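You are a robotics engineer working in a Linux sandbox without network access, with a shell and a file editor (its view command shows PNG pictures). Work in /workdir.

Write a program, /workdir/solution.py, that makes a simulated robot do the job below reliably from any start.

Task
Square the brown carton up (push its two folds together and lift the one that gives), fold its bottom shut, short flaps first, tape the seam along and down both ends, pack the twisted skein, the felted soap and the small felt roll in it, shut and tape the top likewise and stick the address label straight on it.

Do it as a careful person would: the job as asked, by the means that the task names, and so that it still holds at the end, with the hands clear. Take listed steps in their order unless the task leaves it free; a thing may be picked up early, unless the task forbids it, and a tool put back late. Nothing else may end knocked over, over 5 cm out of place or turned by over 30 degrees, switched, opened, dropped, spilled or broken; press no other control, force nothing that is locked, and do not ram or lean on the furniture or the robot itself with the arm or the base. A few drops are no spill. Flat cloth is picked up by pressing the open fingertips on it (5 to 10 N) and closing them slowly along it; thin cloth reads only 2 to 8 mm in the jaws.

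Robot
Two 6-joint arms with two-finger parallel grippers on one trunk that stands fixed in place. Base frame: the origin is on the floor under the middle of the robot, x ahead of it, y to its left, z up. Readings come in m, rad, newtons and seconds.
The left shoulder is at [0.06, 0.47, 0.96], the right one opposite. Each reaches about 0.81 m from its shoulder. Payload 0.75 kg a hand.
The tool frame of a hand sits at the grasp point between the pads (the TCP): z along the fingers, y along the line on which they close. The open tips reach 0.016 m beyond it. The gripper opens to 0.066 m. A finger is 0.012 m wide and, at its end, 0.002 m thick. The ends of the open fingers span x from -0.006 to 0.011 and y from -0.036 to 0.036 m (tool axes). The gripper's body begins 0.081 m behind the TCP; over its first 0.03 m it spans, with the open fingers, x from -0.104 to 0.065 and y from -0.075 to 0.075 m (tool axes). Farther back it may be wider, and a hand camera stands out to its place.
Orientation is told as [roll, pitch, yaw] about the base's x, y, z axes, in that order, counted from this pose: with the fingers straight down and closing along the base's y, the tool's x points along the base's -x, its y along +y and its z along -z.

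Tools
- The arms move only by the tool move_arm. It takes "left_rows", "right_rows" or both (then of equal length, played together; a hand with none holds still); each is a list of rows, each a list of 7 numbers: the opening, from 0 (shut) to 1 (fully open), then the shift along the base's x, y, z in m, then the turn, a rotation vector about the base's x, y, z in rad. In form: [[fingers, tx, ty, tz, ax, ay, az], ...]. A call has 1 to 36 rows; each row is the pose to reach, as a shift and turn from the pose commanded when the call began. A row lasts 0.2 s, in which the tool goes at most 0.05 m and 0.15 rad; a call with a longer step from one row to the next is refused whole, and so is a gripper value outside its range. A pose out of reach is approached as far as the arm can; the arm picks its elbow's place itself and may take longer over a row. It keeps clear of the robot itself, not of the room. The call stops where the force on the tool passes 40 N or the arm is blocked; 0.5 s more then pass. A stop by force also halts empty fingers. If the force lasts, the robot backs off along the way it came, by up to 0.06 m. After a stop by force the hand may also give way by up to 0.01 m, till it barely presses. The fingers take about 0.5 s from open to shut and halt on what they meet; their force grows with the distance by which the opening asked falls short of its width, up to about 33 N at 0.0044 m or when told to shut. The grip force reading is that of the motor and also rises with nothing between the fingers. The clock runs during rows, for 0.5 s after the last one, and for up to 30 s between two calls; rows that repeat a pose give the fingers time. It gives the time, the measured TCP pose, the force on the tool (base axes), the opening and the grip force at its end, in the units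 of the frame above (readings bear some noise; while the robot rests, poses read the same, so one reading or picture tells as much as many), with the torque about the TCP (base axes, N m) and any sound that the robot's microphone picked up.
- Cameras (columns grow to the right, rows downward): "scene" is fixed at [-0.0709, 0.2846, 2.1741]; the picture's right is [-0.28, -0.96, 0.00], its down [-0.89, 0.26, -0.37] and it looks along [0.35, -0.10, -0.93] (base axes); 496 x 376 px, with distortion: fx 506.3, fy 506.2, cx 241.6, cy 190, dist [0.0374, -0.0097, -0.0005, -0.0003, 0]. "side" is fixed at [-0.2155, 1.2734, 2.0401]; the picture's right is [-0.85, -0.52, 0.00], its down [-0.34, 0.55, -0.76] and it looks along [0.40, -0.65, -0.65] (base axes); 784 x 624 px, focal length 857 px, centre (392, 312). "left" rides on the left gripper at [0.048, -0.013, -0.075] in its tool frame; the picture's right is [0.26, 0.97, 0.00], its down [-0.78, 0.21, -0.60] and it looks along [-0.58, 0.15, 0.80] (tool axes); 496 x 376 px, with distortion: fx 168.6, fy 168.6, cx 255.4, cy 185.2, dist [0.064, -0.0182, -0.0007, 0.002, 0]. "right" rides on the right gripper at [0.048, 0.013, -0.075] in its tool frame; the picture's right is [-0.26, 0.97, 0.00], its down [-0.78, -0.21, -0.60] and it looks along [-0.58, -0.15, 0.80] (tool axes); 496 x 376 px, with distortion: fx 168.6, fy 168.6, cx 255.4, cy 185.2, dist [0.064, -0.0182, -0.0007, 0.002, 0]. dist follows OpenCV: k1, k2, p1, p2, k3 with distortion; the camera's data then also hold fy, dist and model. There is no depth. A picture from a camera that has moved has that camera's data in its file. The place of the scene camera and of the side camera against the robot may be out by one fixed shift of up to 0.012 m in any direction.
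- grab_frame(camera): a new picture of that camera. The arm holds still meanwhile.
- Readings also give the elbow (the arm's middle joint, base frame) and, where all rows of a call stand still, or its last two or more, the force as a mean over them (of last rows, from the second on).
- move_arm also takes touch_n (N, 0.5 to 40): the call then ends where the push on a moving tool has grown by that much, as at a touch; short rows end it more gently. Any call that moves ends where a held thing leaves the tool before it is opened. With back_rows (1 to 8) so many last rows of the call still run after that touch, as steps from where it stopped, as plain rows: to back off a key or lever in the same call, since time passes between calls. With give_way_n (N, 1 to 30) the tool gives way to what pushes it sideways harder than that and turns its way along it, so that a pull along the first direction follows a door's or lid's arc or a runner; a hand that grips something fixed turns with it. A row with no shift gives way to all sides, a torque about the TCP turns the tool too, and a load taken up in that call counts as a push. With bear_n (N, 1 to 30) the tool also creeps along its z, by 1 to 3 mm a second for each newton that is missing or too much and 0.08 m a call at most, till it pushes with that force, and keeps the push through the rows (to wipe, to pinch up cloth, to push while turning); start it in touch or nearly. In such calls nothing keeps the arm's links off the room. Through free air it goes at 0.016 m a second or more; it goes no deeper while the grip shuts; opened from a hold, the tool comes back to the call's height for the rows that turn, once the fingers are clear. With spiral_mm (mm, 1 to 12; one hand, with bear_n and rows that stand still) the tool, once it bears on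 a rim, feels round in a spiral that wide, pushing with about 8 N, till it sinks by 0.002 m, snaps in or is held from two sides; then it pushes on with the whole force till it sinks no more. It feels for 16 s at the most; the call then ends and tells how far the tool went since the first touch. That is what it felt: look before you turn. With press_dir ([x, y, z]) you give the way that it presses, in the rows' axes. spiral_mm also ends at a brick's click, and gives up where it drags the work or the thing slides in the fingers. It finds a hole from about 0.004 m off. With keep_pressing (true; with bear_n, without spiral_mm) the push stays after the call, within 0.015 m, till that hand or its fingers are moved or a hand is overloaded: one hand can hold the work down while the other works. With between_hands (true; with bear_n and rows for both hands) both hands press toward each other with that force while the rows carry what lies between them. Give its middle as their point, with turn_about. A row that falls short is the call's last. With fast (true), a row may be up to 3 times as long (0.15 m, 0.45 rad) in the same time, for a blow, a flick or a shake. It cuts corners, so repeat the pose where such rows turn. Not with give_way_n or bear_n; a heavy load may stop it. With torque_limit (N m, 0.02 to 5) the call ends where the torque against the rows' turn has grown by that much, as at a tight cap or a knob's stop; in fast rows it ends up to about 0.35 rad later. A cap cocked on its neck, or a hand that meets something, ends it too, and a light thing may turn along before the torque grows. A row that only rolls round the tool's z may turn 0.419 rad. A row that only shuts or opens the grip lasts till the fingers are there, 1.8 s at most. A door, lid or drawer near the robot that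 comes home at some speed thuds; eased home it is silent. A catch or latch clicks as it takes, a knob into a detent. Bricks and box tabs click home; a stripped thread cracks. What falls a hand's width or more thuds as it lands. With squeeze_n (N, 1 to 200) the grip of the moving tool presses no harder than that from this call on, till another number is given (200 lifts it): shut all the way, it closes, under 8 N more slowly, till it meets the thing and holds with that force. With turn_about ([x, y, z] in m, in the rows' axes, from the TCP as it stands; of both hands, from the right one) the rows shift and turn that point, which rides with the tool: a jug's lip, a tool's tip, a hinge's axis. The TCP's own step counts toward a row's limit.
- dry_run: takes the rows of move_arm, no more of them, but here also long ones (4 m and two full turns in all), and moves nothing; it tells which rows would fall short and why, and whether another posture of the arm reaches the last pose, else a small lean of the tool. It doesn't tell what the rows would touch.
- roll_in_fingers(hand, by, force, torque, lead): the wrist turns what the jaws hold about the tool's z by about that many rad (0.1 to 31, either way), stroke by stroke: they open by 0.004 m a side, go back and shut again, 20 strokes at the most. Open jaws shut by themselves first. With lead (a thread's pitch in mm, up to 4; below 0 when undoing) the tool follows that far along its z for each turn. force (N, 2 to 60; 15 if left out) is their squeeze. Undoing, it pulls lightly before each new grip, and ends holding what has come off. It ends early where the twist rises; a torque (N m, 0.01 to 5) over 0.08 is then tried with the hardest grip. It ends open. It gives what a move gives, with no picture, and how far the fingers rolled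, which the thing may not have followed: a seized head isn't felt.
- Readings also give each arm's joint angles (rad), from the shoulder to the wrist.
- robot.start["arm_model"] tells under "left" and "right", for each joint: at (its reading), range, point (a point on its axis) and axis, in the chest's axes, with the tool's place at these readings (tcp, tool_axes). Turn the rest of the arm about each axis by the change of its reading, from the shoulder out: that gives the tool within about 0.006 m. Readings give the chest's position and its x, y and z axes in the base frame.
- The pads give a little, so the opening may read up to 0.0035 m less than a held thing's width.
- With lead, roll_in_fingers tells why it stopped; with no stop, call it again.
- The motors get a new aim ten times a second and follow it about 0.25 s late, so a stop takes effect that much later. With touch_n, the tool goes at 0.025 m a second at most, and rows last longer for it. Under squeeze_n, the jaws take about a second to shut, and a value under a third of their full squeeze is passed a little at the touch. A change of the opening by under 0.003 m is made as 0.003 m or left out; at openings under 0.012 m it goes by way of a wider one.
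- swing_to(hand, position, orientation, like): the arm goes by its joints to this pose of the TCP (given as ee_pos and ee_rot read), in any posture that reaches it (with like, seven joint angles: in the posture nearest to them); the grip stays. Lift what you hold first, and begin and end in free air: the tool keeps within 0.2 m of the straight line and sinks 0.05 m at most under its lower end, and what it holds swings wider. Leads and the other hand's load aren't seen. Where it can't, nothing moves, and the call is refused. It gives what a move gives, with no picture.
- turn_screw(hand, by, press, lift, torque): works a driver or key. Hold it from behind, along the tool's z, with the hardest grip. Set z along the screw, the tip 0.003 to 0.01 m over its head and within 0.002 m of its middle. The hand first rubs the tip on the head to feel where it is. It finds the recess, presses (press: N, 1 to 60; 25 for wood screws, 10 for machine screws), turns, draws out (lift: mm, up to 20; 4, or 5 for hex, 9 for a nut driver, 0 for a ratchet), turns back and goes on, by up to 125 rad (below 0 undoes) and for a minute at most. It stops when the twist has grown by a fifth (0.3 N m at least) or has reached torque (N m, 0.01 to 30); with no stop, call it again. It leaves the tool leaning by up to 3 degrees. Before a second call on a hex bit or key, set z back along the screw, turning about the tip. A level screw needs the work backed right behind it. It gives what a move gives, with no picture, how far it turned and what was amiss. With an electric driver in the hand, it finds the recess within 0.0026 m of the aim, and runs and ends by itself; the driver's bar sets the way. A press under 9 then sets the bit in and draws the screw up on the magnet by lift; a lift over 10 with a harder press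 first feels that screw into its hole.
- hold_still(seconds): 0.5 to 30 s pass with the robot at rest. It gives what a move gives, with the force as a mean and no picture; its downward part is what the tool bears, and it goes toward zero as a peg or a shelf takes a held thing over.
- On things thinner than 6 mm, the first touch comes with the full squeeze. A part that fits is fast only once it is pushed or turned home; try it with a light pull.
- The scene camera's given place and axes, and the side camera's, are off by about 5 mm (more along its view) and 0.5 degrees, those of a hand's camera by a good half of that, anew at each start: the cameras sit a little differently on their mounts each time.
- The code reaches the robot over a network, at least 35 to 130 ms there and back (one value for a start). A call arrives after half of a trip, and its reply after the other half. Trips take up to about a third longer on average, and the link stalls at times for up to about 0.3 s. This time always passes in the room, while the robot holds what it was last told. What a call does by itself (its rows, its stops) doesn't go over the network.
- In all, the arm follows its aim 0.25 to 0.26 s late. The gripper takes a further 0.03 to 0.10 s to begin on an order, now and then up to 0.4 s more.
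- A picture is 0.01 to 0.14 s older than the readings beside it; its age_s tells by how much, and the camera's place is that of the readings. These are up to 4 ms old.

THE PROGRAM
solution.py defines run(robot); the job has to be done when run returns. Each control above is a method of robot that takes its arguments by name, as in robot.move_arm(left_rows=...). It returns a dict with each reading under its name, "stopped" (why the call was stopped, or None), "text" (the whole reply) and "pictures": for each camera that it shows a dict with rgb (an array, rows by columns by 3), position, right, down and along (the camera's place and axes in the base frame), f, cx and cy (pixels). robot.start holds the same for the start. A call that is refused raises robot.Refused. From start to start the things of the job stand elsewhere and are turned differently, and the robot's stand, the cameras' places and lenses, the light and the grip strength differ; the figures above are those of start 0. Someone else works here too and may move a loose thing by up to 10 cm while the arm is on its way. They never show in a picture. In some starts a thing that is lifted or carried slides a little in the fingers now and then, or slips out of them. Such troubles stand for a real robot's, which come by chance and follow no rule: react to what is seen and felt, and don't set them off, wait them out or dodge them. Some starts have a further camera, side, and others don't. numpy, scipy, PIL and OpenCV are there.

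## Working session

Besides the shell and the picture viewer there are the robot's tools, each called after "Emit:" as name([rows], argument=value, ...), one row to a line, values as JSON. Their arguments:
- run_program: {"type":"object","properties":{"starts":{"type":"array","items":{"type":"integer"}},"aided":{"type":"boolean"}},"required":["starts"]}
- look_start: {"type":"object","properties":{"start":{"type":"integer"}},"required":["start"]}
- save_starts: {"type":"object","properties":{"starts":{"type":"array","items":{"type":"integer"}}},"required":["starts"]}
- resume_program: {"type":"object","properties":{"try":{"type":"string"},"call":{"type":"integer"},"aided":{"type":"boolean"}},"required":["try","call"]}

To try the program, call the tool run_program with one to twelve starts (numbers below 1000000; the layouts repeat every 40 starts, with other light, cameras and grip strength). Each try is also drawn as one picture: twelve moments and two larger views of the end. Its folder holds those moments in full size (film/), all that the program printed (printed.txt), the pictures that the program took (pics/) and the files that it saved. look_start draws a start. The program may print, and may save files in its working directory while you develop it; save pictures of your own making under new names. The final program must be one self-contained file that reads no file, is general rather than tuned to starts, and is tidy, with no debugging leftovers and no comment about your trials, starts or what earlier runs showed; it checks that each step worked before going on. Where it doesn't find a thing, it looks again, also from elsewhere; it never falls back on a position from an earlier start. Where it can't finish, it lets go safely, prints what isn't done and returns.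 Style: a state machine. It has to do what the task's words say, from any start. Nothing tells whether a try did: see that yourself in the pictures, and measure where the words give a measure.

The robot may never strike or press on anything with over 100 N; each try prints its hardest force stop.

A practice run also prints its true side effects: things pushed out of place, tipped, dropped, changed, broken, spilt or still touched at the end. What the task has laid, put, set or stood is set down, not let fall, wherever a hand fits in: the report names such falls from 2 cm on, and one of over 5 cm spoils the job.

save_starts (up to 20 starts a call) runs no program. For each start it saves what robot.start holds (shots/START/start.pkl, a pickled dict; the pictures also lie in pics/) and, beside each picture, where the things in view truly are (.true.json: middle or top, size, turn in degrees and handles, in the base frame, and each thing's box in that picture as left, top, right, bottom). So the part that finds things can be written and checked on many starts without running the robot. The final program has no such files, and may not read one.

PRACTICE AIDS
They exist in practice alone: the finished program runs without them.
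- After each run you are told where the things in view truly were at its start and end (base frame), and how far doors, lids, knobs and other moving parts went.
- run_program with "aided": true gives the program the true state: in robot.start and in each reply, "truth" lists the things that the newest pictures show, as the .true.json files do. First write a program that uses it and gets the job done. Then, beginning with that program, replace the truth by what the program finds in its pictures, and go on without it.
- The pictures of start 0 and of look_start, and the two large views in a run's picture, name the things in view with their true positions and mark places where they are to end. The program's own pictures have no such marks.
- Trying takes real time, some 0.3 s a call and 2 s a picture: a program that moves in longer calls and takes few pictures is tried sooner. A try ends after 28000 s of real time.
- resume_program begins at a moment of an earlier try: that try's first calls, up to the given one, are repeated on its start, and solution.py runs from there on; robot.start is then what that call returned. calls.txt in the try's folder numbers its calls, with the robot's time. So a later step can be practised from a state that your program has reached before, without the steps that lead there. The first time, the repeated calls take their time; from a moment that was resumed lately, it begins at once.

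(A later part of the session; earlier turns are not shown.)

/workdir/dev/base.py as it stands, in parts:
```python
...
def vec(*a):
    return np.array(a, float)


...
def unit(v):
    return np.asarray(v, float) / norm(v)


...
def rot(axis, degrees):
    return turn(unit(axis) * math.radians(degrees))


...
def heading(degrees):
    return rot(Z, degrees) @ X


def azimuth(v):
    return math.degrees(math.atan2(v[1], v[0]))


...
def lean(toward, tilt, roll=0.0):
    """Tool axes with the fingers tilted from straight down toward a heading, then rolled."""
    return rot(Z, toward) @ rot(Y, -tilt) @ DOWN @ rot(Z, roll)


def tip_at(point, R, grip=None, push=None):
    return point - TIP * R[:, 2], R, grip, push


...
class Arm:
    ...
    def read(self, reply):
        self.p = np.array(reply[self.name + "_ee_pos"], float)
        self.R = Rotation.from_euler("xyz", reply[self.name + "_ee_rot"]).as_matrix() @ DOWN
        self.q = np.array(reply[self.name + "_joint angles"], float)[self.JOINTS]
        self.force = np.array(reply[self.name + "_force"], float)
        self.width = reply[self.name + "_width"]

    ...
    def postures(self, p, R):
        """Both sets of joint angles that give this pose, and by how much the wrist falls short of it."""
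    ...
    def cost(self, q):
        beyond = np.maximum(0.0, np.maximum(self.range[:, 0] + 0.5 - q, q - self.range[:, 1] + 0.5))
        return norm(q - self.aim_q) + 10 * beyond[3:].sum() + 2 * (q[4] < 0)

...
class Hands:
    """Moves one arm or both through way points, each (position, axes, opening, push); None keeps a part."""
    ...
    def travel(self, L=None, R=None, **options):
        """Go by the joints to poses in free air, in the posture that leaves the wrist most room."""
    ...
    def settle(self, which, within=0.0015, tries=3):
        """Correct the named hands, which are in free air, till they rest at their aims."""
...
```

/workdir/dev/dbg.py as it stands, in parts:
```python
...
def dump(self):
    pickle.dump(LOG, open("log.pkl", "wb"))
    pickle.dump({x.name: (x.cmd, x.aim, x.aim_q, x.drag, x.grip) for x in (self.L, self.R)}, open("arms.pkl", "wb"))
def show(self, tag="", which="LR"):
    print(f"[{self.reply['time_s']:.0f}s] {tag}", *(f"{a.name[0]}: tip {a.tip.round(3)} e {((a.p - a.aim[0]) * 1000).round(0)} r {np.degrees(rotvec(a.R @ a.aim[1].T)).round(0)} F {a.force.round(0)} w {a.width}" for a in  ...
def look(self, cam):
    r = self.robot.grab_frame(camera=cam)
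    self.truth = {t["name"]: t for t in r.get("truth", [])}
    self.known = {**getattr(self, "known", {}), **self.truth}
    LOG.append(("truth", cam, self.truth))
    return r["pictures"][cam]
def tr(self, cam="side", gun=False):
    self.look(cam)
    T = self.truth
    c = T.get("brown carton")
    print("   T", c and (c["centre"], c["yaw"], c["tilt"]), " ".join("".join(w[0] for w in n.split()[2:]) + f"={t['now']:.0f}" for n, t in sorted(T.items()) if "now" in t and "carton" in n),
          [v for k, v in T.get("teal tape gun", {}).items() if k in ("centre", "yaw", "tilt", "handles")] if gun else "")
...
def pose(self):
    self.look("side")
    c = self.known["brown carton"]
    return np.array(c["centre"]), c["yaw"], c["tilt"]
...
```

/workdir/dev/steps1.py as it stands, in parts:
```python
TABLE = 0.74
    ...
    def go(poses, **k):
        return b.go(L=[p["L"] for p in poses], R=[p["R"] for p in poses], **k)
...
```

```bash
cd /workdir; cut -c1-200 runs/029_start2/printed.txt | head -24
```

```text
[16s] 90 l: tip [0.373 0.174 0.748] e [-3. -2. -2.] r [ 0. -0. -1.] F [-4.  7.  3.] w 0.04 r: tip [ 0.402 -0.035  0.882] e [-2. 10. 18.] r [ 3. -2.  0.] F [-2. -6. 11.] w 0.0
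   T ([0.388, 0.065, 0.749], -84.0, 4) bbf=0 btf=0 bw=81 ftf=0 lbf=0 ltf=0 lw=99 rbf=-0 rtf=-0 rw=99 
[25s] 140 r: tip [0.39  0.059 0.838] e [ 2. -1.  4.] r [ 0. -0. -0.] F [6. 6. 7.] w 0.0
   T ([0.386, 0.082, 0.742], -84.0, 0) bbf=0 btf=0 bw=45 fbf=0 ftf=0 lbf=-0 lw=135 rbf=-0 rtf=-0 rw=135 
[29s] 140 r: tip [ 0.408 -0.078  0.865] e [ 0. -1. -6.] r [-0.  0.  0.] F [ 8. 10. -1.] w 0.0
   T ([0.386, 0.089, 0.742], -84.0, 0) bbf=0 btf=0 bw=98 fbf=0 ftf=0 lbf=-0 ltf=-0 lw=82 rbf=-0 rw=82 
   q [ 0.32  0.01  2.59 -0.97 -0.78 -0.4 ] [ 0.7   0.33  2.08 -0.96 -0.59 -0.24]
[37s] beside l: tip [0.371 0.226 0.815] e [-1.  0. -0.] r [ 0. -0. -0.] F [-3.  2.  4.] w 0.066 r: tip [ 0.402 -0.05   0.817] e [ 1. -1.  2.] r [ 0. -0.  0.] F [-4. -3.  4.] w 0.0659
[39s] squeezed l: tip [0.377 0.2   0.813] e [ 2.  4. -1.] r [-0.  1.  1.] F [-3.  6.  5.] w 0.066 r: tip [ 0.4   -0.019  0.816] e [ 3. -1.  1.] r [ 0.  0. -1.] F [-4. -8.  4.] w 0.0659
   T ([0.393, 0.089, 0.76], -92.0, 10) bbf=0 bw=69 fbf=0 ftf=0 lbf=1 ltf=-0 lw=111 rbf=-0 rtf=-0 rw=111 
[41s] rolling l: tip [0.369 0.171 0.89 ] e [-4. -3. -0.] r [-0. -0. -1.] F [-0.  3. -6.] w 0.066 r: tip [ 0.386 -0.032  0.887] e [-9.  8. -3.] r [ 0. -0.  1.] F [-0. -1. -4.] w 0.066
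   T ([0.394, 0.058, 0.773], -90.0, 17) bbf=0 btf=0 bw=66 fbf=0 lbf=1 ltf=-0 lw=114 rbf=0 rtf=-0 rw=114 
   q [ 0.48  0.15  2.38 -1.23 -0.65  0.22] [ 0.7   0.43  1.9  -1.48 -0.61  0.55]
[44s] rolling l: tip [0.364 0.131 0.899] e [-7. -6.  1.] r [-0.  0. -1.] F [-6.  3.  2.] w 0.066 r: tip [ 0.384 -0.068  0.899] e [-9.  9.  1.] r [0. 0. 1.] F [-5. -3.  1.] w 0.0659
   T ([0.393, 0.032, 0.742], -91.0, 0) bbf=0 btf=0 bw=110 fbf=0 lbf=1 ltf=-0 lw=70 rbf=0 rtf=-0 rw=70 
   q [ 0.46  0.3   2.05 -1.8  -0.92  1.3 ] [ 0.55  0.51  1.68 -1.96 -1.06  1.44]
[46s] rolling l: tip [0.363 0.102 0.878] e [-6. -6.  1.] r [ 0. -0. -1.] F [-6.  2.  2.] w 0.066 r: tip [ 0.384 -0.097  0.88 ] e [-7. 10.  3.] r [-0.  0.  1.] F [-6. -3.  3.] w 0.0659
   T ([0.392, 0.033, 0.742], -91.0, 0) bbf=0 btf=0 bw=136 fbf=0 ftf=0 lbf=1 ltf=-0 lw=44 rbf=0 rw=44 
   q [ 0.46  0.56  1.82 -1.81 -1.22  1.7 ] [ 0.45  0.71  1.51 -1.98 -1.42  1.81]
[47s] down l: tip [0.363 0.1   0.863] e [-6. -7.  1.] r [ 0.  0. -1.] F [-5.  3.  3.] w 0.066 r: tip [ 0.384 -0.098  0.865] e [-7. 10.  3.] r [0. 0. 1.] F [-6. -4.  4.] w 0.0658
   T ([0.392, 0.045, 0.742], -91.0, 0) bbf=0 btf=0 bw=144 fbf=0 ftf=0 lbf=1 ltf=-0 lw=36 rbf=0 rw=36 
   T ([0.386, 0.039, 0.748], -87.0, 4) bbf=0 btf=0 bw=144 fbf=0 ftf=0 lbf=1 ltf=-0 lw=36 rbf=0 rw=36 
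[{'name': 'brown carton', 'centre': [0.386, 0.04, 0.742], 'size': [0.21, 0.101, 0.004], 'yaw': -87.0, 'tilt': 0, 'foot_top_z': [0.74, 0.743]}, {'name': 'brown carton inside', 'top': [0.342, 0.038, 0.8
```

View /workdir/runs/029_start2/film.png

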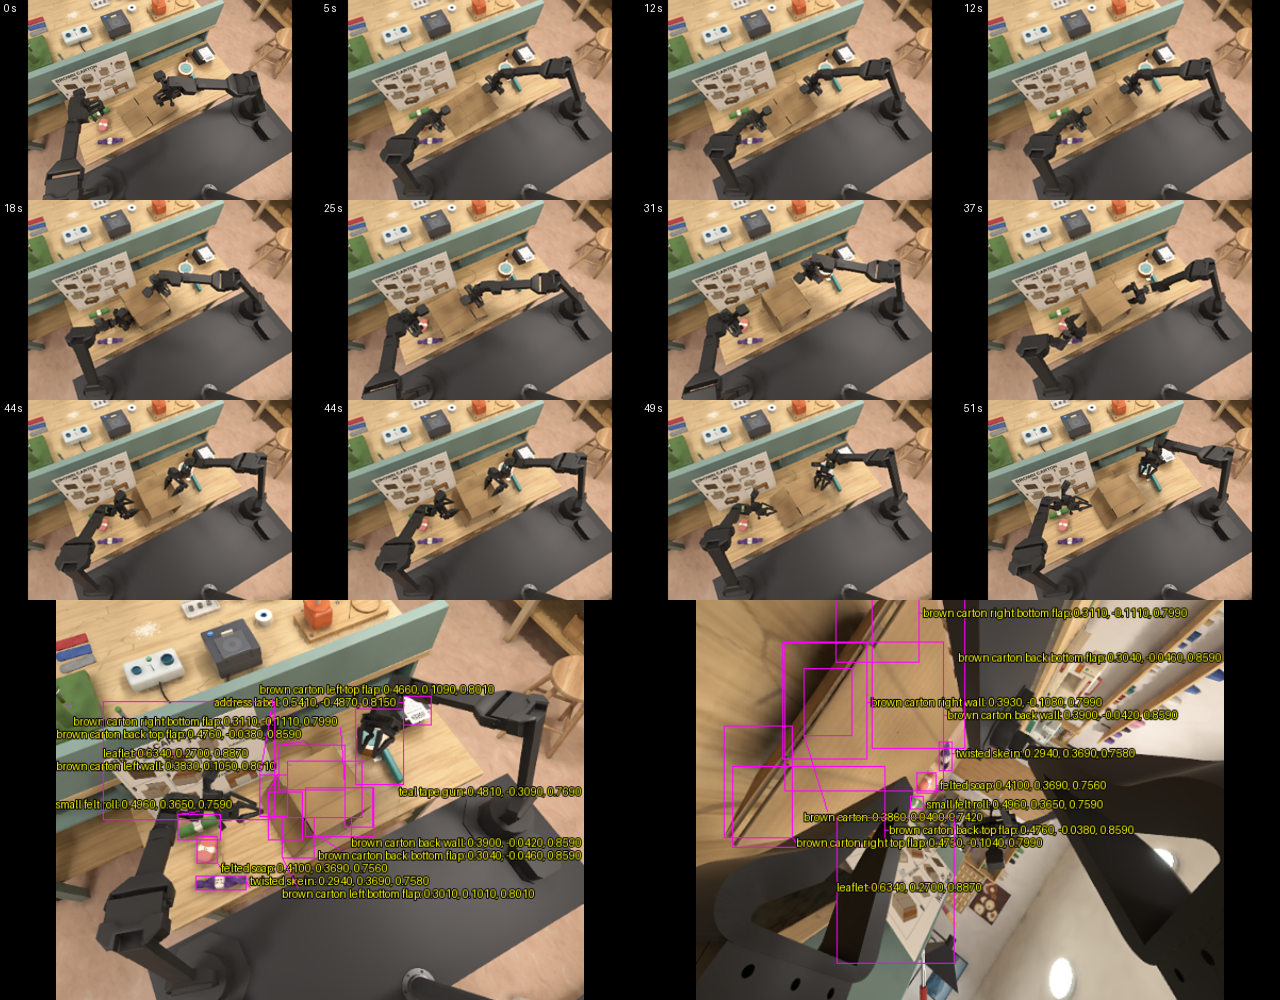

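```bash
cd /workdir/dev; cat ../runs/029_start2/calls.txt | cut -c1-90 | sed -n 12,22p
cat >> steps1.py <<'EOF'

def stand_up(b, c, yaw, goal, goal_yaw):
    """c: middle of the wall that lies on the table."""
    e = heading(yaw); n = np.cross(Z, e); mid = vec(c[0], c[1], TABLE + 0.0735)
    R = lean(yaw + 90, 45); p = mid + 0.107 * e - 0.095 * n
    b.travel(R=(p - 0.05 * R[:, 2] + 0.03 * Z - 0.02 * n, R, 1)); b.joints()
    b.go(R=(p - 0.04 * R[:, 2], R), free="R")
    b.go(R=(p, R), step=0.015); b.show("at flap", "R")
    b.go(R=[(None, None, 0)] * 4); b.show("pinched", "R"); b.tr()
    way = []
    for k in np.linspace(0, 1, 13)[1:]:
        Q = rot(Z, (goal_yaw - yaw) * k) @ rot(e, -90 * k)
        z = np.interp(k, [0, 0.25, 0.6, 1], [0.0735, 0.17, 0.19, 0.16])
        m = mid + (goal - mid) * k; m[2] = TABLE + z
        way.append((m + Q @ (p - mid), Q @ R))
    for part in (way[:4], way[4:8], way[8:]):
        b.go(R=part, free="R"); b.show("turning", "R"); b.tr(); b.joints()
    b.go(R=(way[-1][0] - 0.039 * Z, None, None, -2 * Z), step=0.01); b.show("down", "R"); b.tr()
    b.go(R=[(None, None, 1, 0 * Z)] * 3); b.tr()
    b.go(R=(b.R.aim[0] - 0.07 * b.R.aim[1][:, 2],), free="R")

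def frame(b):
    b.look("side"); T = b.truth
    c = np.array(T["brown carton inside"]["top"] if "brown carton inside" in T else b.known["brown carton inside"]["top"])
    return c, b.known["brown carton"]["yaw"]
EOF
cat > e12.py <<'EOF'
def run(robot):
    b = Hands(robot)
    c, yaw, _ = b.pose(); b.tr()
    stand_up(b, c, yaw, vec(0.38, 0.0, 0), -105)
    b.look("side"); print([v for k, v in b.truth.items() if k in ("brown carton", "brown carton inside", "brown carton left wall", "brown carton right wall")])
    b.dump()
EOF
cat base.py dbg.py gunlib.py steps1.py e12.py > ../solution.py
```

```text
12 20.7 s move_arm
13 25.3 s move_arm
14 25.6 s grab_frame
15 29.4 s move_arm
16 29.5 s grab_frame
17 30.7 s move_arm
18 30.8 s grab_frame
19 35.6 s move_arm
20 37.0 s move_arm
21 38.6 s move_arm
22 38.8 s grab_frame
```

Emit:
resume_program(try="029_start2", call=17, aided=true)

```text
start 2: the program ran to its end; ended at 52 s after 19 calls; force stops 0; side effects: none; picture: runs/030_start2/film.png
truly, at the start (base frame, m): brown carton middle [0.379, 0.138, 0.742], turned -82.0 degrees; twisted skein middle [0.294, 0.369, 0.758], turned -112.0 degrees; brown carton inside top [0.335, 0.132, 0.813], turned -82.0 degrees; felted soap middle [0.41, 0.369, 0.756], turned 144.0 degrees; small felt roll middle [0.496, 0.365, 0.759], turned -94.0 degrees; address label middle [0.541, -0.487, 0.815], turned -92.0 degrees; brown carton back bottom flap middle [0.312, -0.013, 0.751], turned to 0.0 degrees (shut 90.0, open 0.0); brown carton back wall middle [0.398, -0.001, 0.751], turned to 178.0 degrees (shut 90.0, open 0.0); leaflet middle [0.634, 0.27, 0.887], turned -90.0 degrees; brown carton left wall middle [0.374, 0.172, 0.748], turned to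 2.0 degrees (shut 90.0, open 0.0); brown carton left top flap middle [0.456, 0.184, 0.748], turned to 0.0 degrees (shut 90.0, open 0.0); brown carton front bottom flap middle [0.293, 0.126, 0.742], turned to 0.0 degrees (shut 90.0, open 0.0); brown carton left bottom flap middle [0.292, 0.161, 0.748], turned to 0.0 degrees (shut 90.0, open 0.0); brown carton back top flap middle [0.483, 0.011, 0.751], turned to 0.0 degrees (shut 90.0, open 0.0); brown carton front top flap middle [0.464, 0.149, 0.742], turned to 0.0 degrees (shut 90.0, open 0.0); teal tape gun middle [0.481, -0.309, 0.769], turned -6.0 degrees
truly, at the end (base frame, m): brown carton middle [0.279, 0.016, 0.861], turned -84.0 degrees; twisted skein middle [0.294, 0.369, 0.758], turned -112.0 degrees; brown carton inside top [0.35, 0.023, 0.906], turned -84.0 degrees; felted soap middle [0.41, 0.369, 0.756], turned 144.0 degrees; small felt roll middle [0.496, 0.365, 0.759], turned -94.0 degrees; address label middle [0.541, -0.487, 0.815], turned -92.0 degrees; brown carton right bottom flap middle [0.36, -0.101, 0.944], turned to -0.6 degrees (shut 90.0, open 0.0); brown carton back bottom flap middle [0.422, -0.004, 0.948], turned to -1.4 degrees (shut 90.0, open 0.0); brown carton right wall middle [0.36, -0.1, 0.861], turned to 75.8 degrees (shut 90.0, open 0.0); brown carton back wall middle [0.421, -0.004, 0.861], turned to 104.2 degrees (shut 90.0, open 0.0); brown carton front bottom flap middle [0.279, 0.016, 0.948], turned to 1.3 degrees (shut 90.0, open 0.0); brown carton right top flap middle [0.36, -0.1, 0.779], turned to -0.0 degrees (shut 90.0, open 0.0); brown carton left bottom flap middle [0.339, 0.112, 0.944], turned to -0.0 degrees (shut 90.0, open 0.0); brown carton back top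 flap middle [0.421, -0.004, 0.775], turned to 0.1 degrees (shut 90.0, open 0.0); brown carton left wall middle [0.339, 0.112, 0.861], turned to 75.8 degrees (shut 90.0, open 0.0); brown carton front top flap middle [0.279, 0.016, 0.775], turned to 1.2 degrees (shut 90.0, open 0.0)
truly, parts that move: brown carton back bottom flap turns from 90 (shut) to 0 (open) degrees: 0 at the start, -4.5 to 1.5 on the way, -1.4 at the end; brown carton back wall turns from 90 (shut) to 0 (open) degrees: 178 at the start, 45 to 178 on the way, 104.2 at the end; brown carton left wall turns from 90 (shut) to 0 (open) degrees: 2 at the start, 2 to 135 on the way, 75.8 at the end; brown carton left top flap turns from 90 (shut) to 0 (open) degrees: 0 at the start, 0 to 0 on the way, -0 at the end; brown carton front bottom flap turns from 90 (shut) to 0 (open) degrees: 0 at the start, 0 to 2.2 on the way, 1.3 at the end; brown carton left bottom flap turns from 90 (shut) to 0 (open) degrees: 0 at the start, 0 to 0 on the way, -0 at the end; brown carton back top flap turns from 90 (shut) to 0 (open) degrees: 0 at the start, 0 to 0.1 on the way, 0.1 at the end; brown carton front top flap turns from 90 (shut) to 0 (open) degrees: 0 at the start, 0 to 3 on the way, 1.2 at the end
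   T ([0.386, 0.089, 0.742], -84.0, 0) bbf=0 btf=0 bw=98 lbf=-0 ltf=-0 lw=82 rbf=-0 rtf=-0 rw=82 
   q [ 0.24 -0.12  2.15  0.24  1.03 -1.31] [ 1.46  0.46  1.74 -0.96  1.03  1.92]
[39s] at flap r: tip [ 0.315 -0.027  0.806] e [ 1. -0.  3.] r [-0. -0. -1.] F [-3. -7.  3.] w 0.066
[41s] pinched r: tip [ 0.315 -0.023  0.806] e [1. 3. 4.] r [ 1. -0. -1.] F [-0. -2.  3.] w 0.0024
   T ([0.371, 0.111, 0.744], -83.0, 2) bbf=-0 btf=0 bw=91 fbf=2 lbf=-0 ltf=-0 lw=89 rbf=-4 rtf=-0 rw=89 
[43s] turning r: tip [ 0.304 -0.047  0.948] e [ 0. -0.  1.] r [-0. -0. -0.] F [-2. -7. -3.] w 0.0023
   T ([0.328, 0.061, 0.826], -83.0, 32) bbf=-4 btf=0 bw=106 fbf=1 ftf=0 lbf=-0 lw=74 rbf=-3 rtf=-0 rw=74 
   q [ 0.24 -0.12  2.15  0.24  1.03 -1.31] [ 1.15  0.4   1.36 -0.25  1.3   1.23]
[45s] turning r: tip [ 0.317 -0.069  0.995] e [ 1. -0.  3.] r [-0. -1. -0.] F [-7. -8. -5.] w 0.0023
   T ([0.29, 0.038, 0.869], -84.0, 59) bbf=-4 btf=0 bw=106 fbf=1 ftf=0 lbf=-0 lw=74 rbf=-3 rtf=-0 rw=74 
   q [ 0.24 -0.12  2.15  0.24  1.03 -1.31] [0.9  0.53 1.   0.22 1.74 1.07]
[48s] turning r: tip [ 0.344 -0.1    0.985] e [3. 0. 2.] r [-0. -1. -1.] F [-5. -4. -2.] w 0.0023
   T ([0.273, 0.022, 0.888], -88.0, 88) bbf=-4 btf=0 bw=106 fbf=1 ftf=0 lbf=-0 lw=74 rbf=-4 rtf=-0 rw=74 
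   q [ 0.24 -0.12  2.15  0.24  1.03 -1.31] [0.65 0.71 0.88 0.66 1.99 1.06]
[49s] down r: tip [ 0.342 -0.102  0.947] e [ 1. -1.  2.] r [0. 0. 0.] F [5. 3. 9.] w 0.0023
   T ([0.269, 0.023, 0.861], -88.0, 89) bbf=-2 btf=0 bw=104 fbf=1 ftf=3 lbf=-0 lw=76 rbf=-1 rtf=-0 rw=76 
   T ([0.275, 0.021, 0.861], -86.0, 90) bbf=-1 btf=0 bw=104 fbf=1 ftf=1 lbf=-0 lw=76 rbf=-1 rtf=-0 rw=76 
  REACH right short by 0.002 going to [ 0.401 -0.115  1.005] q [0.59 0.94 0.43 0.72 2.2  1.16]
[{'name': 'brown carton', 'centre': [0.279, 0.016, 0.861], 'size': [0.21, 0.101, 0.004], 'yaw': -84.0, 'tilt': 90, 'foot_top_z': [0.811, 0.912]}, {'name': 'brown carton inside', 'top': [0.35, 0.023, 0.906], 'size': [0.198, 0.128], 'yaw': -84.0}, {'name': 'brown carton right wall', 'centre': [0.36, -0.1, 0.861], 'moves': 'turns', 'axis': [0.0, 0.0, 1.0], 'pivot': [0.291, -0.089, 0.861], 'now': 75.8, 'shut_open': [90.0, 0.0]}, {'name': 'brown carton left wall', 'centre': [0.339, 0.112, 0.861], 'moves': 'turns', 'axis': [0.0, 0.0, 1.0], 'pivot': [0.408, 0.1, 0.861], 'now': 75.8, 'shut_open': [90.0, 0.0]}]
```

```bash
cd /workdir/dev; tail -2 ../runs/030_start2/calls.txt
cat > e13.py <<'EOF'
def tang(a):
    r = a.p - a.shoulder; t = unit(vec(-r[1], r[0], 0)); return t, a.force @ t
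def run(robot):
    b = Hands(robot)
    b.look("side"); T = b.known
    wl, wr = vec(0.339, 0.112, 0.909), vec(0.36, -0.1, 0.909)
    across = heading(-84 + 75.8); e = -np.cross(Z, across)
    R = lean(azimuth(across), 0)
    b.travel(R=(wr + 0.13 * Z, R, 1)); b.go(R=(wr + 0.058 * Z, R), step=0.015); b.go(R=[(None, None, 0)] * 4); b.go(R=(None, None, None, -4 * Z)); b.tr()
    RL = lean(azimuth(across), 20)
    def at(th, r=0.038):
        t = math.radians(th); off = 0.004
        return tip_at(wl + 0.03 * across + (r * math.sin(t) - off * math.cos(t)) * e + (r * math.cos(t) + off * math.sin(t)) * Z, RL, 0)
    b.travel(L=tip_at(wl - 0.05 * e + 0.12 * Z, RL, 0)); b.go(L=at(-45), free="L"); b.tr()
    for end in (20, 45, 70, 95, 120, 145):
        for th in (end,):
            b.go(L=[at(t) for t in range(-10, th + 1, 5)], step=0.02, swing=1); t, f = tang(b.L); b.show(f"{th} F={f / (t @ e):.1f}", "L"); b.tr()
        b.go(L=[at(t) for t in range(end, -41, -15)], step=0.02); b.tr()
    robot.hold_still(seconds=10); b.tr()
    b.dump()
EOF
cat base.py dbg.py gunlib.py steps1.py e13.py > ../solution.py
```

```text
35 51.6 s move_arm
36 51.7 s grab_frame
```

Emit:
resume_program(try="030_start2", call=35, aided=true)

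```text
start 2: the program ran to its end; ended at 118 s after 35 calls; force stops 0; side effects: order right bottom is still touched; picture: runs/031_start2/film.png
truly, at the start (base frame, m): brown carton middle [0.379, 0.138, 0.742], turned -82.0 degrees; twisted skein middle [0.294, 0.369, 0.758], turned -112.0 degrees; brown carton inside top [0.335, 0.132, 0.813], turned -82.0 degrees; felted soap middle [0.41, 0.369, 0.756], turned 144.0 degrees; small felt roll middle [0.496, 0.365, 0.759], turned -94.0 degrees; address label middle [0.541, -0.487, 0.815], turned -92.0 degrees; brown carton back bottom flap middle [0.312, -0.013, 0.751], turned to 0.0 degrees (shut 90.0, open 0.0); brown carton back wall middle [0.398, -0.001, 0.751], turned to 178.0 degrees (shut 90.0, open 0.0); leaflet middle [0.634, 0.27, 0.887], turned -90.0 degrees; brown carton left wall middle [0.374, 0.172, 0.748], turned to 2.0 degrees (shut 90.0, open 0.0); brown carton left top flap middle [0.456, 0.184, 0.748], turned to 0.0 degrees (shut 90.0, open 0.0); brown carton front bottom flap middle [0.293, 0.126, 0.742], turned to 0.0 degrees (shut 90.0, open 0.0); brown carton left bottom flap middle [0.292, 0.161, 0.748], turned to 0.0 degrees (shut 90.0, open 0.0); brown carton back top flap middle [0.483, 0.011, 0.751], turned to 0.0 degrees (shut 90.0, open 0.0); brown carton front top flap middle [0.464, 0.149, 0.742], turned to 0.0 degrees (shut 90.0, open 0.0); teal tape gun middle [0.481, -0.309, 0.769], turned -6.0 degrees
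truly, at the end (base frame, m): brown carton middle [0.289, 0.011, 0.861], turned -90.0 degrees; twisted skein middle [0.294, 0.369, 0.758], turned -112.0 degrees; brown carton inside top [0.361, 0.011, 0.906], turned -90.0 degrees; felted soap middle [0.41, 0.369, 0.756], turned 144.0 degrees; small felt roll middle [0.496, 0.365, 0.759], turned -94.0 degrees; address label middle [0.541, -0.487, 0.815], turned -92.0 degrees; brown carton right bottom flap middle [0.361, -0.099, 0.944], turned to 1.4 degrees (shut 90.0, open 0.0); brown carton left bottom flap middle [0.36, 0.087, 0.931], turned to 50.0 degrees (shut 90.0, open 0.0); brown carton left wall middle [0.362, 0.114, 0.861], turned to 86.9 degrees (shut 90.0, open 0.0); brown carton right wall middle [0.361, -0.1, 0.861], turned to 86.9 degrees (shut 90.0, open 0.0); brown carton back bottom flap middle [0.434, 0.003, 0.948], turned to -1.4 degrees (shut 90.0, open 0.0); brown carton front bottom flap middle [0.289, 0.011, 0.948], turned to -1.2 degrees (shut 90.0, open 0.0); brown carton back wall middle [0.433, 0.003, 0.861], turned to 93.1 degrees (shut 90.0, open 0.0); brown carton left top flap middle [0.361, 0.114, 0.779], turned to -0.0 degrees (shut 90.0, open 0.0); brown carton right top flap middle [0.361, -0.1, 0.779], turned to -0.0 degrees (shut 90.0, open 0.0); brown carton back top flap middle [0.431, 0.003, 0.775], turned to 3.8 degrees (shut 90.0, open 0.0)
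truly, parts that move: brown carton back bottom flap turns from 90 (shut) to 0 (open) degrees: 0 at the start, -4.5 to 1.5 on the way, -1.4 at the end; brown carton back wall turns from 90 (shut) to 0 (open) degrees: 178 at the start, 91.1 to 178 on the way, 93.1 at the end; brown carton left wall turns from 90 (shut) to 0 (open) degrees: 2 at the start, 2 to 88.9 on the way, 86.9 at the end; brown carton left top flap turns from 90 (shut) to 0 (open) degrees: 0 at the start, 0 to 0 on the way, -0 at the end; brown carton front bottom flap turns from 90 (shut) to 0 (open) degrees: 0 at the start, -8.5 to 2.2 on the way, -1.2 at the end; brown carton left bottom flap turns from 90 (shut) to 0 (open) degrees: 0 at the start, 0 to 89.1 on the way, 50 at the end; brown carton back top flap turns from 90 (shut) to 0 (open) degrees: 0 at the start, 0 to 5 on the way, 3.8 at the end; brown carton front top flap turns from 90 (shut) to 0 (open) degrees: 0 at the start, -0.9 to 1.2 on the way, -0.9 at the end
   T ([0.275, 0.017, 0.862], -82.0, 90) bbf=-1 btf=0 bw=104 fbf=1 ftf=1 lbf=-0 lw=76 rbf=-0 rtf=-0 rw=76 
   T ([0.275, 0.017, 0.862], -82.0, 90) bbf=-1 btf=0 bw=104 fbf=1 lbf=-0 ltf=-0 lw=76 rbf=-0 rtf=-0 rw=76 
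[67s] 20 F=-3.8 l: tip [0.373 0.105 0.947] e [6. 6. 1.] r [ 1. -0.  0.] F [-5. 10. -1.] w 0.0
   T ([0.276, 0.015, 0.864], -82.0, 90) bbf=-1 btf=1 bw=104 fbf=-1 lbf=15 ltf=-0 lw=76 rbf=2 rtf=-0 rw=76 
   T ([0.275, 0.015, 0.863], -82.0, 90) bbf=-1 btf=1 bw=104 fbf=-1 lbf=2 ltf=-0 lw=76 rbf=2 rtf=-0 rw=76 
[72s] 45 F=-5.2 l: tip [0.374 0.093 0.943] e [8. 9. 4.] r [ 0. -0.  1.] F [-4. 11.  3.] w 0.0
   T ([0.277, 0.014, 0.864], -82.0, 90) bbf=-1 btf=2 bw=103 fbf=-3 lbf=25 ltf=-0 lw=77 rbf=3 rtf=-0 rw=77 
   T ([0.275, 0.014, 0.864], -81.0, 90) bbf=-1 btf=1 bw=104 fbf=-2 lbf=9 ltf=-0 lw=76 rbf=2 rtf=-0 rw=76 
[78s] 70 F=-7.0 l: tip [0.381 0.087 0.935] e [17. 13.  9.] r [ 0. -1.  1.] F [-5. 14. 11.] w 0.0
   T ([0.281, 0.013, 0.861], -84.0, 90) bbf=-1 btf=2 bw=101 fbf=-6 lbf=39 ltf=-0 lw=79 rbf=1 rtf=-0 rw=79 
   T ([0.264, 0.023, 0.861], -82.0, 90) bbf=-1 btf=1 bw=98 fbf=-2 lbf=21 ltf=-0 lw=82 rbf=-3 rtf=-0 rw=82 
[85s] 95 F=-8.0 l: tip [0.388 0.086 0.927] e [24. 16. 17.] r [-0. -2.  2.] F [ 1.  9. 19.] w 0.0
   T ([0.284, 0.013, 0.861], -87.0, 90) bbf=-1 btf=4 bw=98 fbf=-8 lbf=56 ltf=-0 lw=82 rbf=2 rtf=-0 rw=82 
   T ([0.281, 0.013, 0.861], -86.0, 90) bbf=-1 btf=3 bw=99 fbf=-2 lbf=26 ltf=-0 lw=81 rbf=2 rtf=-0 rw=81 
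[94s] 120 F=-3.0 l: tip [0.38  0.073 0.923] e [16.  0. 29.] r [-2. -3.  1.] F [ 2.  1. 28.] w 0.0
   T ([0.288, 0.009, 0.861], -88.0, 90) bbf=-1 btf=5 bw=95 fbf=-8 lbf=75 ltf=-0 lw=85 rbf=2 rtf=-0 rw=85 
   T ([0.286, 0.01, 0.861], -89.0, 90) bbf=-1 btf=4 bw=94 fbf=-1 lbf=38 ltf=-0 lw=86 rbf=2 rtf=-0 rw=86 
[104s] 145 F=3.8 l: tip [0.374 0.072 0.914] e [  8. -10.  34.] r [-4. -2.  1.] F [ 3. -8. 24.] w 0.0
   T ([0.29, 0.01, 0.861], -90.0, 90) bbf=-1 btf=4 bw=93 fbf=-7 ftf=-1 lbf=89 ltf=-0 lw=87 rbf=1 rw=87 
   T ([0.289, 0.01, 0.861], -90.0, 90) bbf=-1 btf=4 bw=93 fbf=-1 lbf=88 ltf=-0 lw=87 rbf=2 rtf=-0 rw=87 
   T ([0.289, 0.011, 0.861], -90.0, 90) bbf=-1 btf=4 bw=93 fbf=-1 lbf=50 ltf=-0 lw=87 rbf=1 rtf=-0 rw=87
```

```bash
cd /workdir/dev; tail -2 ../runs/031_start2/calls.txt
cat > e14.py <<'EOF'
def run(robot):
    b = Hands(robot); b.R.grip = 0
    wl = vec(0.362, 0.11, 0.909); e = -Y
    RL = lean(-90, 10, 180)
    b.go(L=(b.L.p + 0.1 * Z + 0.03 * Y, None, 0), free="L")
    b.travel(L=tip_at(wl + 0.035 * e + 0.10 * Z, RL, 0)); b.joints(); b.settle("L")
    def at(x, z):
        return tip_at(wl + x * e + z * Z, RL, 0)
    for x, z in ((0.035, 0.02), (0.04, 0.0), (0.04, -0.012), (0.04, -0.024), (0.04, -0.03)):
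        b.go(L=at(x, z), step=0.01); b.show((x, z), "L"); b.tr()
    b.go(L=at(0.04, 0.05)); b.tr(); robot.hold_still(seconds=10); b.tr()
    for x, z in ((0.04, -0.026), (0.03, -0.026), (0.02, -0.026), (0.01, -0.026), (0.0, -0.026)):
        b.go(L=at(x, z), step=0.01); b.show((x, z), "L"); b.tr()
    b.go(L=[at(0.04, -0.026), at(0.04, 0.05)], step=0.015); b.tr(); robot.hold_still(seconds=10); b.tr()
    b.dump()
EOF
cat base.py dbg.py gunlib.py steps1.py e14.py > ../solution.py
```

```text
69 117.7 s hold_still
70 117.8 s grab_frame
```

Emit:
resume_program(try="031_start2", call=69, aided=true)

```text
start 2: the program ran to its end; ended at 163 s after 33 calls; force stops 0; side effects: order right bottom is still touched; picture: runs/032_start2/film.png
truly, at the start (base frame, m): brown carton middle [0.379, 0.138, 0.742], turned -82.0 degrees; twisted skein middle [0.294, 0.369, 0.758], turned -112.0 degrees; brown carton inside top [0.335, 0.132, 0.813], turned -82.0 degrees; felted soap middle [0.41, 0.369, 0.756], turned 144.0 degrees; small felt roll middle [0.496, 0.365, 0.759], turned -94.0 degrees; address label middle [0.541, -0.487, 0.815], turned -92.0 degrees; brown carton back bottom flap middle [0.312, -0.013, 0.751], turned to 0.0 degrees (shut 90.0, open 0.0); brown carton back wall middle [0.398, -0.001, 0.751], turned to 178.0 degrees (shut 90.0, open 0.0); leaflet middle [0.634, 0.27, 0.887], turned -90.0 degrees; brown carton left wall middle [0.374, 0.172, 0.748], turned to 2.0 degrees (shut 90.0, open 0.0); brown carton left top flap middle [0.456, 0.184, 0.748], turned to 0.0 degrees (shut 90.0, open 0.0); brown carton front bottom flap middle [0.293, 0.126, 0.742], turned to 0.0 degrees (shut 90.0, open 0.0); brown carton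 left bottom flap middle [0.292, 0.161, 0.748], turned to 0.0 degrees (shut 90.0, open 0.0); brown carton back top flap middle [0.483, 0.011, 0.751], turned to 0.0 degrees (shut 90.0, open 0.0); brown carton front top flap middle [0.464, 0.149, 0.742], turned to 0.0 degrees (shut 90.0, open 0.0); teal tape gun middle [0.481, -0.309, 0.769], turned -6.0 degrees
truly, at the end (base frame, m): brown carton middle [0.289, 0.018, 0.862], turned -91.0 degrees; twisted skein middle [0.294, 0.369, 0.758], turned -112.0 degrees; brown carton inside top [0.361, 0.015, 0.907], turned -91.0 degrees; felted soap middle [0.41, 0.369, 0.756], turned 144.0 degrees; small felt roll middle [0.496, 0.365, 0.759], turned -94.0 degrees; address label middle [0.541, -0.487, 0.815], turned -92.0 degrees; brown carton right bottom flap middle [0.358, -0.095, 0.944], turned to 0.7 degrees (shut 90.0, open 0.0); brown carton left bottom flap middle [0.361, 0.085, 0.922], turned to 70.1 degrees (shut 90.0, open 0.0); brown carton front bottom flap middle [0.288, 0.017, 0.949], turned to -1.5 degrees (shut 90.0, open 0.0); brown carton back bottom flap middle [0.433, 0.006, 0.949], turned to -0.7 degrees (shut 90.0, open 0.0); brown carton right wall middle [0.358, -0.095, 0.861], turned to 87.1 degrees (shut 90.0, open 0.0); brown carton left wall middle [0.364, 0.119, 0.863], turned to 87.1 degrees (shut 90.0, open 0.0); brown carton back wall middle [0.433, 0.007, 0.862], turned to 92.9 degrees (shut 90.0, open 0.0); brown carton right top flap middle [0.358, -0.094, 0.779], turned to -0.0 degrees (shut 90.0, open 0.0); brown carton left top flap middle [0.364, 0.12, 0.781], turned to -0.0 degrees (shut 90.0, open 0.0); brown carton front top flap middle [0.29, 0.018, 0.776], turned to 0.4 degrees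 (shut 90.0, open 0.0)
truly, parts that move: brown carton back bottom flap turns from 90 (shut) to 0 (open) degrees: 0 at the start, -2.8 to 0 on the way, -0.7 at the end; brown carton back wall turns from 90 (shut) to 0 (open) degrees: 178 at the start, 92.8 to 178 on the way, 92.9 at the end; brown carton left wall turns from 90 (shut) to 0 (open) degrees: 2 at the start, 2 to 87.2 on the way, 87.1 at the end; brown carton left top flap turns from 90 (shut) to 0 (open) degrees: 0 at the start, 0 to 0 on the way, -0 at the end; brown carton front bottom flap turns from 90 (shut) to 0 (open) degrees: 0 at the start, -8.5 to 1.3 on the way, -1.5 at the end; brown carton left bottom flap turns from 90 (shut) to 0 (open) degrees: 0 at the start, 0 to 133.2 on the way, 70.1 at the end; brown carton back top flap turns from 90 (shut) to 0 (open) degrees: 0 at the start, -0.1 to 5 on the way, -0.1 at the end; brown carton front top flap turns from 90 (shut) to 0 (open) degrees: 0 at the start, -0.9 to 2.4 on the way, 0.4 at the end
2 0.075 0.936] e [ 0. -0.  7.] r [-0. -0. -0.] F [ 1. -2.  3.] w 0.0
   T ([0.289, 0.011, 0.861], -90.0, 90) bbf=-1 bw=93 fbf=-1 ftf=-0 lbf=58 ltf=-0 lw=87 rbf=1 rtf=-0 rw=87 
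[129s] (0.04, 0.0) l: tip [0.363 0.069 0.917] e [ 1. -1.  8.] r [-1. -0. -0.] F [1. 0. 8.] w 0.0
   T ([0.29, 0.011, 0.861], -90.0, 90) bbf=-1 btf=4 bw=93 fbf=-2 ftf=-0 lbf=79 ltf=-0 lw=87 rbf=1 rw=87 
[130s] (0.04, -0.012) l: tip [0.364 0.068 0.907] e [ 2. -2. 10.] r [-1. -1. -0.] F [ 2. -3.  8.] w 0.0
   T ([0.29, 0.011, 0.861], -90.0, 90) bbf=-1 btf=4 bw=93 fbf=-2 ftf=-0 lbf=93 ltf=-0 lw=87 rbf=1 rw=87 
[131s] (0.04, -0.024) l: tip [0.365 0.068 0.898] e [ 2. -1. 13.] r [-1. -1. -0.] F [-0.  0. 12.] w 0.0
   T ([0.29, 0.011, 0.861], -90.0, 90) bbf=-2 btf=4 bw=93 fbf=-2 ftf=-0 lbf=106 ltf=-0 lw=87 rbf=1 rw=87 
[132s] (0.04, -0.03) l: tip [0.367 0.067 0.898] e [ 5. -2. 19.] r [-2. -1.  0.] F [ 0. -0. 16.] w 0.0
   T ([0.291, 0.011, 0.861], -90.0, 90) bbf=-2 btf=4 bw=93 fbf=-2 ftf=-1 lbf=106 ltf=-0 lw=87 rbf=1 rw=87 
   T ([0.29, 0.012, 0.861], -90.0, 90) bbf=-1 bw=93 fbf=-2 ftf=-1 lbf=106 ltf=-0 lw=87 rbf=1 rtf=-0 rw=87 
   T ([0.291, 0.012, 0.861], -90.0, 90) bbf=-1 bw=93 fbf=-2 ftf=-1 lbf=102 ltf=-0 lw=87 rbf=1 rtf=-0 rw=87 
[146s] (0.04, -0.026) l: tip [0.367 0.068 0.898] e [ 5. -1. 15.] r [-1. -1.  1.] F [-0.  0. 14.] w 0.0
   T ([0.291, 0.012, 0.861], -91.0, 90) bbf=-3 btf=4 bw=93 fbf=-2 ftf=-1 lbf=107 ltf=-0 lw=87 rbf=1 rw=87 
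[147s] (0.03, -0.026) l: tip [0.363 0.071 0.898] e [ 1. -8. 15.] r [-2. -1. -1.] F [  8. -12.   7.] w 0.0
   T ([0.289, 0.013, 0.861], -90.0, 90) bbf=-2 btf=3 bw=93 fbf=-2 ftf=0 lbf=107 ltf=-0 lw=87 rbf=1 rw=87 
[148s] (0.02, -0.026) l: tip [0.36  0.077 0.898] e [ -3. -12.  14.] r [-2. -1. -1.] F [  7. -13.   7.] w 0.0
   T ([0.287, 0.015, 0.861], -90.0, 90) bbf=-1 btf=1 bw=93 fbf=-2 ftf=2 lbf=110 ltf=-0 lw=87 rbf=0 rw=87 
[149s] (0.01, -0.026) l: tip [0.356 0.086 0.896] e [ -6. -13.  13.] r [-2. -1. -0.] F [  6. -14.   6.] w 0.0
   T ([0.285, 0.018, 0.861], -90.0, 90) bbf=-1 btf=-0 bw=93 fbf=-2 ftf=2 lbf=116 ltf=-0 lw=87 rbf=-0 rw=87 
[150s] (0.0, -0.026) l: tip [0.357 0.099 0.894] e [ -6. -11.  11.] r [-2. -1. -1.] F [  5. -10.   4.] w 0.0
   T ([0.285, 0.019, 0.861], -90.0, 90) bbf=-1 btf=-0 bw=93 fbf=-2 ftf=2 lbf=133 ltf=-0 lw=87 rbf=-1 rw=87 
   T ([0.29, 0.018, 0.862], -92.0, 90) bbf=-1 bw=93 fbf=-2 ftf=0 lbf=70 ltf=-0 lw=87 rbf=1 rtf=-0 rw=87 
   T ([0.289, 0.018, 0.862], -91.0, 90) bbf=-1 bw=93 fbf=-2 ftf=0 lbf=70 ltf=-0 lw=87 rbf=1 rtf=-0 rw=87
```

```bash
cd /workdir/dev; python3 - <<'EOF'
s=open('steps1.py').read()
s=s[:s.index("def frame(b):")]
s+='''def frame(b):
    """Middle on the table, heading of the long sides, heading of the short sides (both mod 180)."""
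    for cam in ("side", "scene"):
        b.look(cam); T = b.truth
        if "brown carton" in T:
            break
    T = b.known
    c, e = np.array(T["brown carton"]["centre"]), heading(T["brown carton"]["yaw"])
    n = np.cross(Z, e); n *= np.sign(n @ (np.array(T["brown carton inside"]["top"]) - c))
    th = math.radians(next((t["now"] if "back" not in k else 180 - t["now"] for k, t in b.truth.items() if k.endswith("wall")), 90))
    d = math.cos(th) * e + math.sin(th) * n
    c = c + 0.07 * d + 0.002 * n; c[2] = TABLE
    return c, azimuth(e), azimuth(d)

def fold(b, c, d, normal, half, rim, r=0.05, tilt=58, grip=0.5, stops=(20, 45, 70, 90), keep=False):
    """d: from the middle to the left hand's crease; normal: that flap's outward normal."""
    def at(th, s):
        t = math.radians(th); off = 0.006
        n = s * normal
        return tip_at(c + s * half * d + rim * Z - (r * math.sin(t) - off * math.cos(t)) * n + (r * math.cos(t) + off * math.sin(t)) * Z, lean(azimuth(-n), tilt), grip)
    def go(ts, **k):
        return b.go(L=[at(t, 1) for t in ts], R=[at(t, -1) for t in ts], **k)
    def out(s, gap, up):
        p, R, g, _ = at(0, s)
        return p + gap * s * normal + up * Z, R, g
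    b.travel(L=out(1, 0.05, 0.06), R=out(-1, 0.05, 0.06)); b.joints()
    b.go(L=out(1, 0.03, 0), R=out(-1, 0.03, 0), free="LR")
    last = 0
    for end in stops:
        go(list(range(last, end, 10)) + [end], step=0.012); last = end; b.show(f"{end} {tang(b.L, normal):.1f} {tang(b.R, normal):.1f}"); b.tr()
    if not keep:
        go(range(end, -1, -15), step=0.02)
        b.go(L=out(1, 0.04, 0.05), R=out(-1, 0.04, 0.05), free="LR"); b.tr()

def tang(a, d):
    r = a.p - a.shoulder; t = unit(vec(-r[1], r[0], 0)); return a.force @ t / (t @ d)

def yaw_by(b, c, across, rim, angle, goal):
    """Pinch the long flap on the side of across and turn the carton about its middle."""
    R = lean(azimuth(across) + 90, 0); p = c + 0.072 * across + (rim + 0.055) * Z
    R = min((R, R @ rot(Z, 180)), key=lambda R: sum(b.R.cost(min(b.R.postures(c + Q @ (p - c), Q @ R)[0], key=b.R.cost)) for Q in (np.eye(3), rot(Z, angle))))
    b.travel(R=(p + 0.07 * Z, R, 1)); b.joints(); b.go(R=(p, R), step=0.015); b.go(R=[(None, None, 0)] * 4); b.show("pinch", "R")
    b.go(R=[(c + (goal - c) * k + rot(Z, angle * k) @ (p - c) + np.interp(k, [0, 0.2, 0.8, 1], [0.01, 0.02, 0.02, 0]) * Z, rot(Z, angle * k) @ R) for k in np.linspace(0, 1, 11)], step=0.02); b.joints(); b.tr()
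    b.go(R=[(None, None, 1)] * 3); b.go(R=(b.R.aim[0] + 0.07 * Z,), free="R")
'''
open('steps1.py','w').write(s)
EOF
cat > e15.py <<'EOF'
def run(robot):
    b = Hands(robot)
    c, ya, yb = frame(b); print(c, ya, yb)
    fold(b, c, -heading(ya), heading(yb + 90), 0.105, 0.169)
    b.go(L=(b.L.p + 0.1 * Y,), free="L")
    c, ya, yb = frame(b); print(c, ya, yb)
    yaw_by(b, c, -heading(yb), 0.171, -10 - ya, vec(0.38, 0, TABLE))
    c, ya, yb = frame(b); print(c, ya, yb)
    fold(b, c, heading(yb), heading(ya + 90), 0.07, 0.171, stops=(10, 20, 30, 45, 70, 90), keep=True)
    b.dump()
EOF
cat base.py dbg.py gunlib.py steps1.py e15.py > ../solution.py
```

```text
(no output)
```

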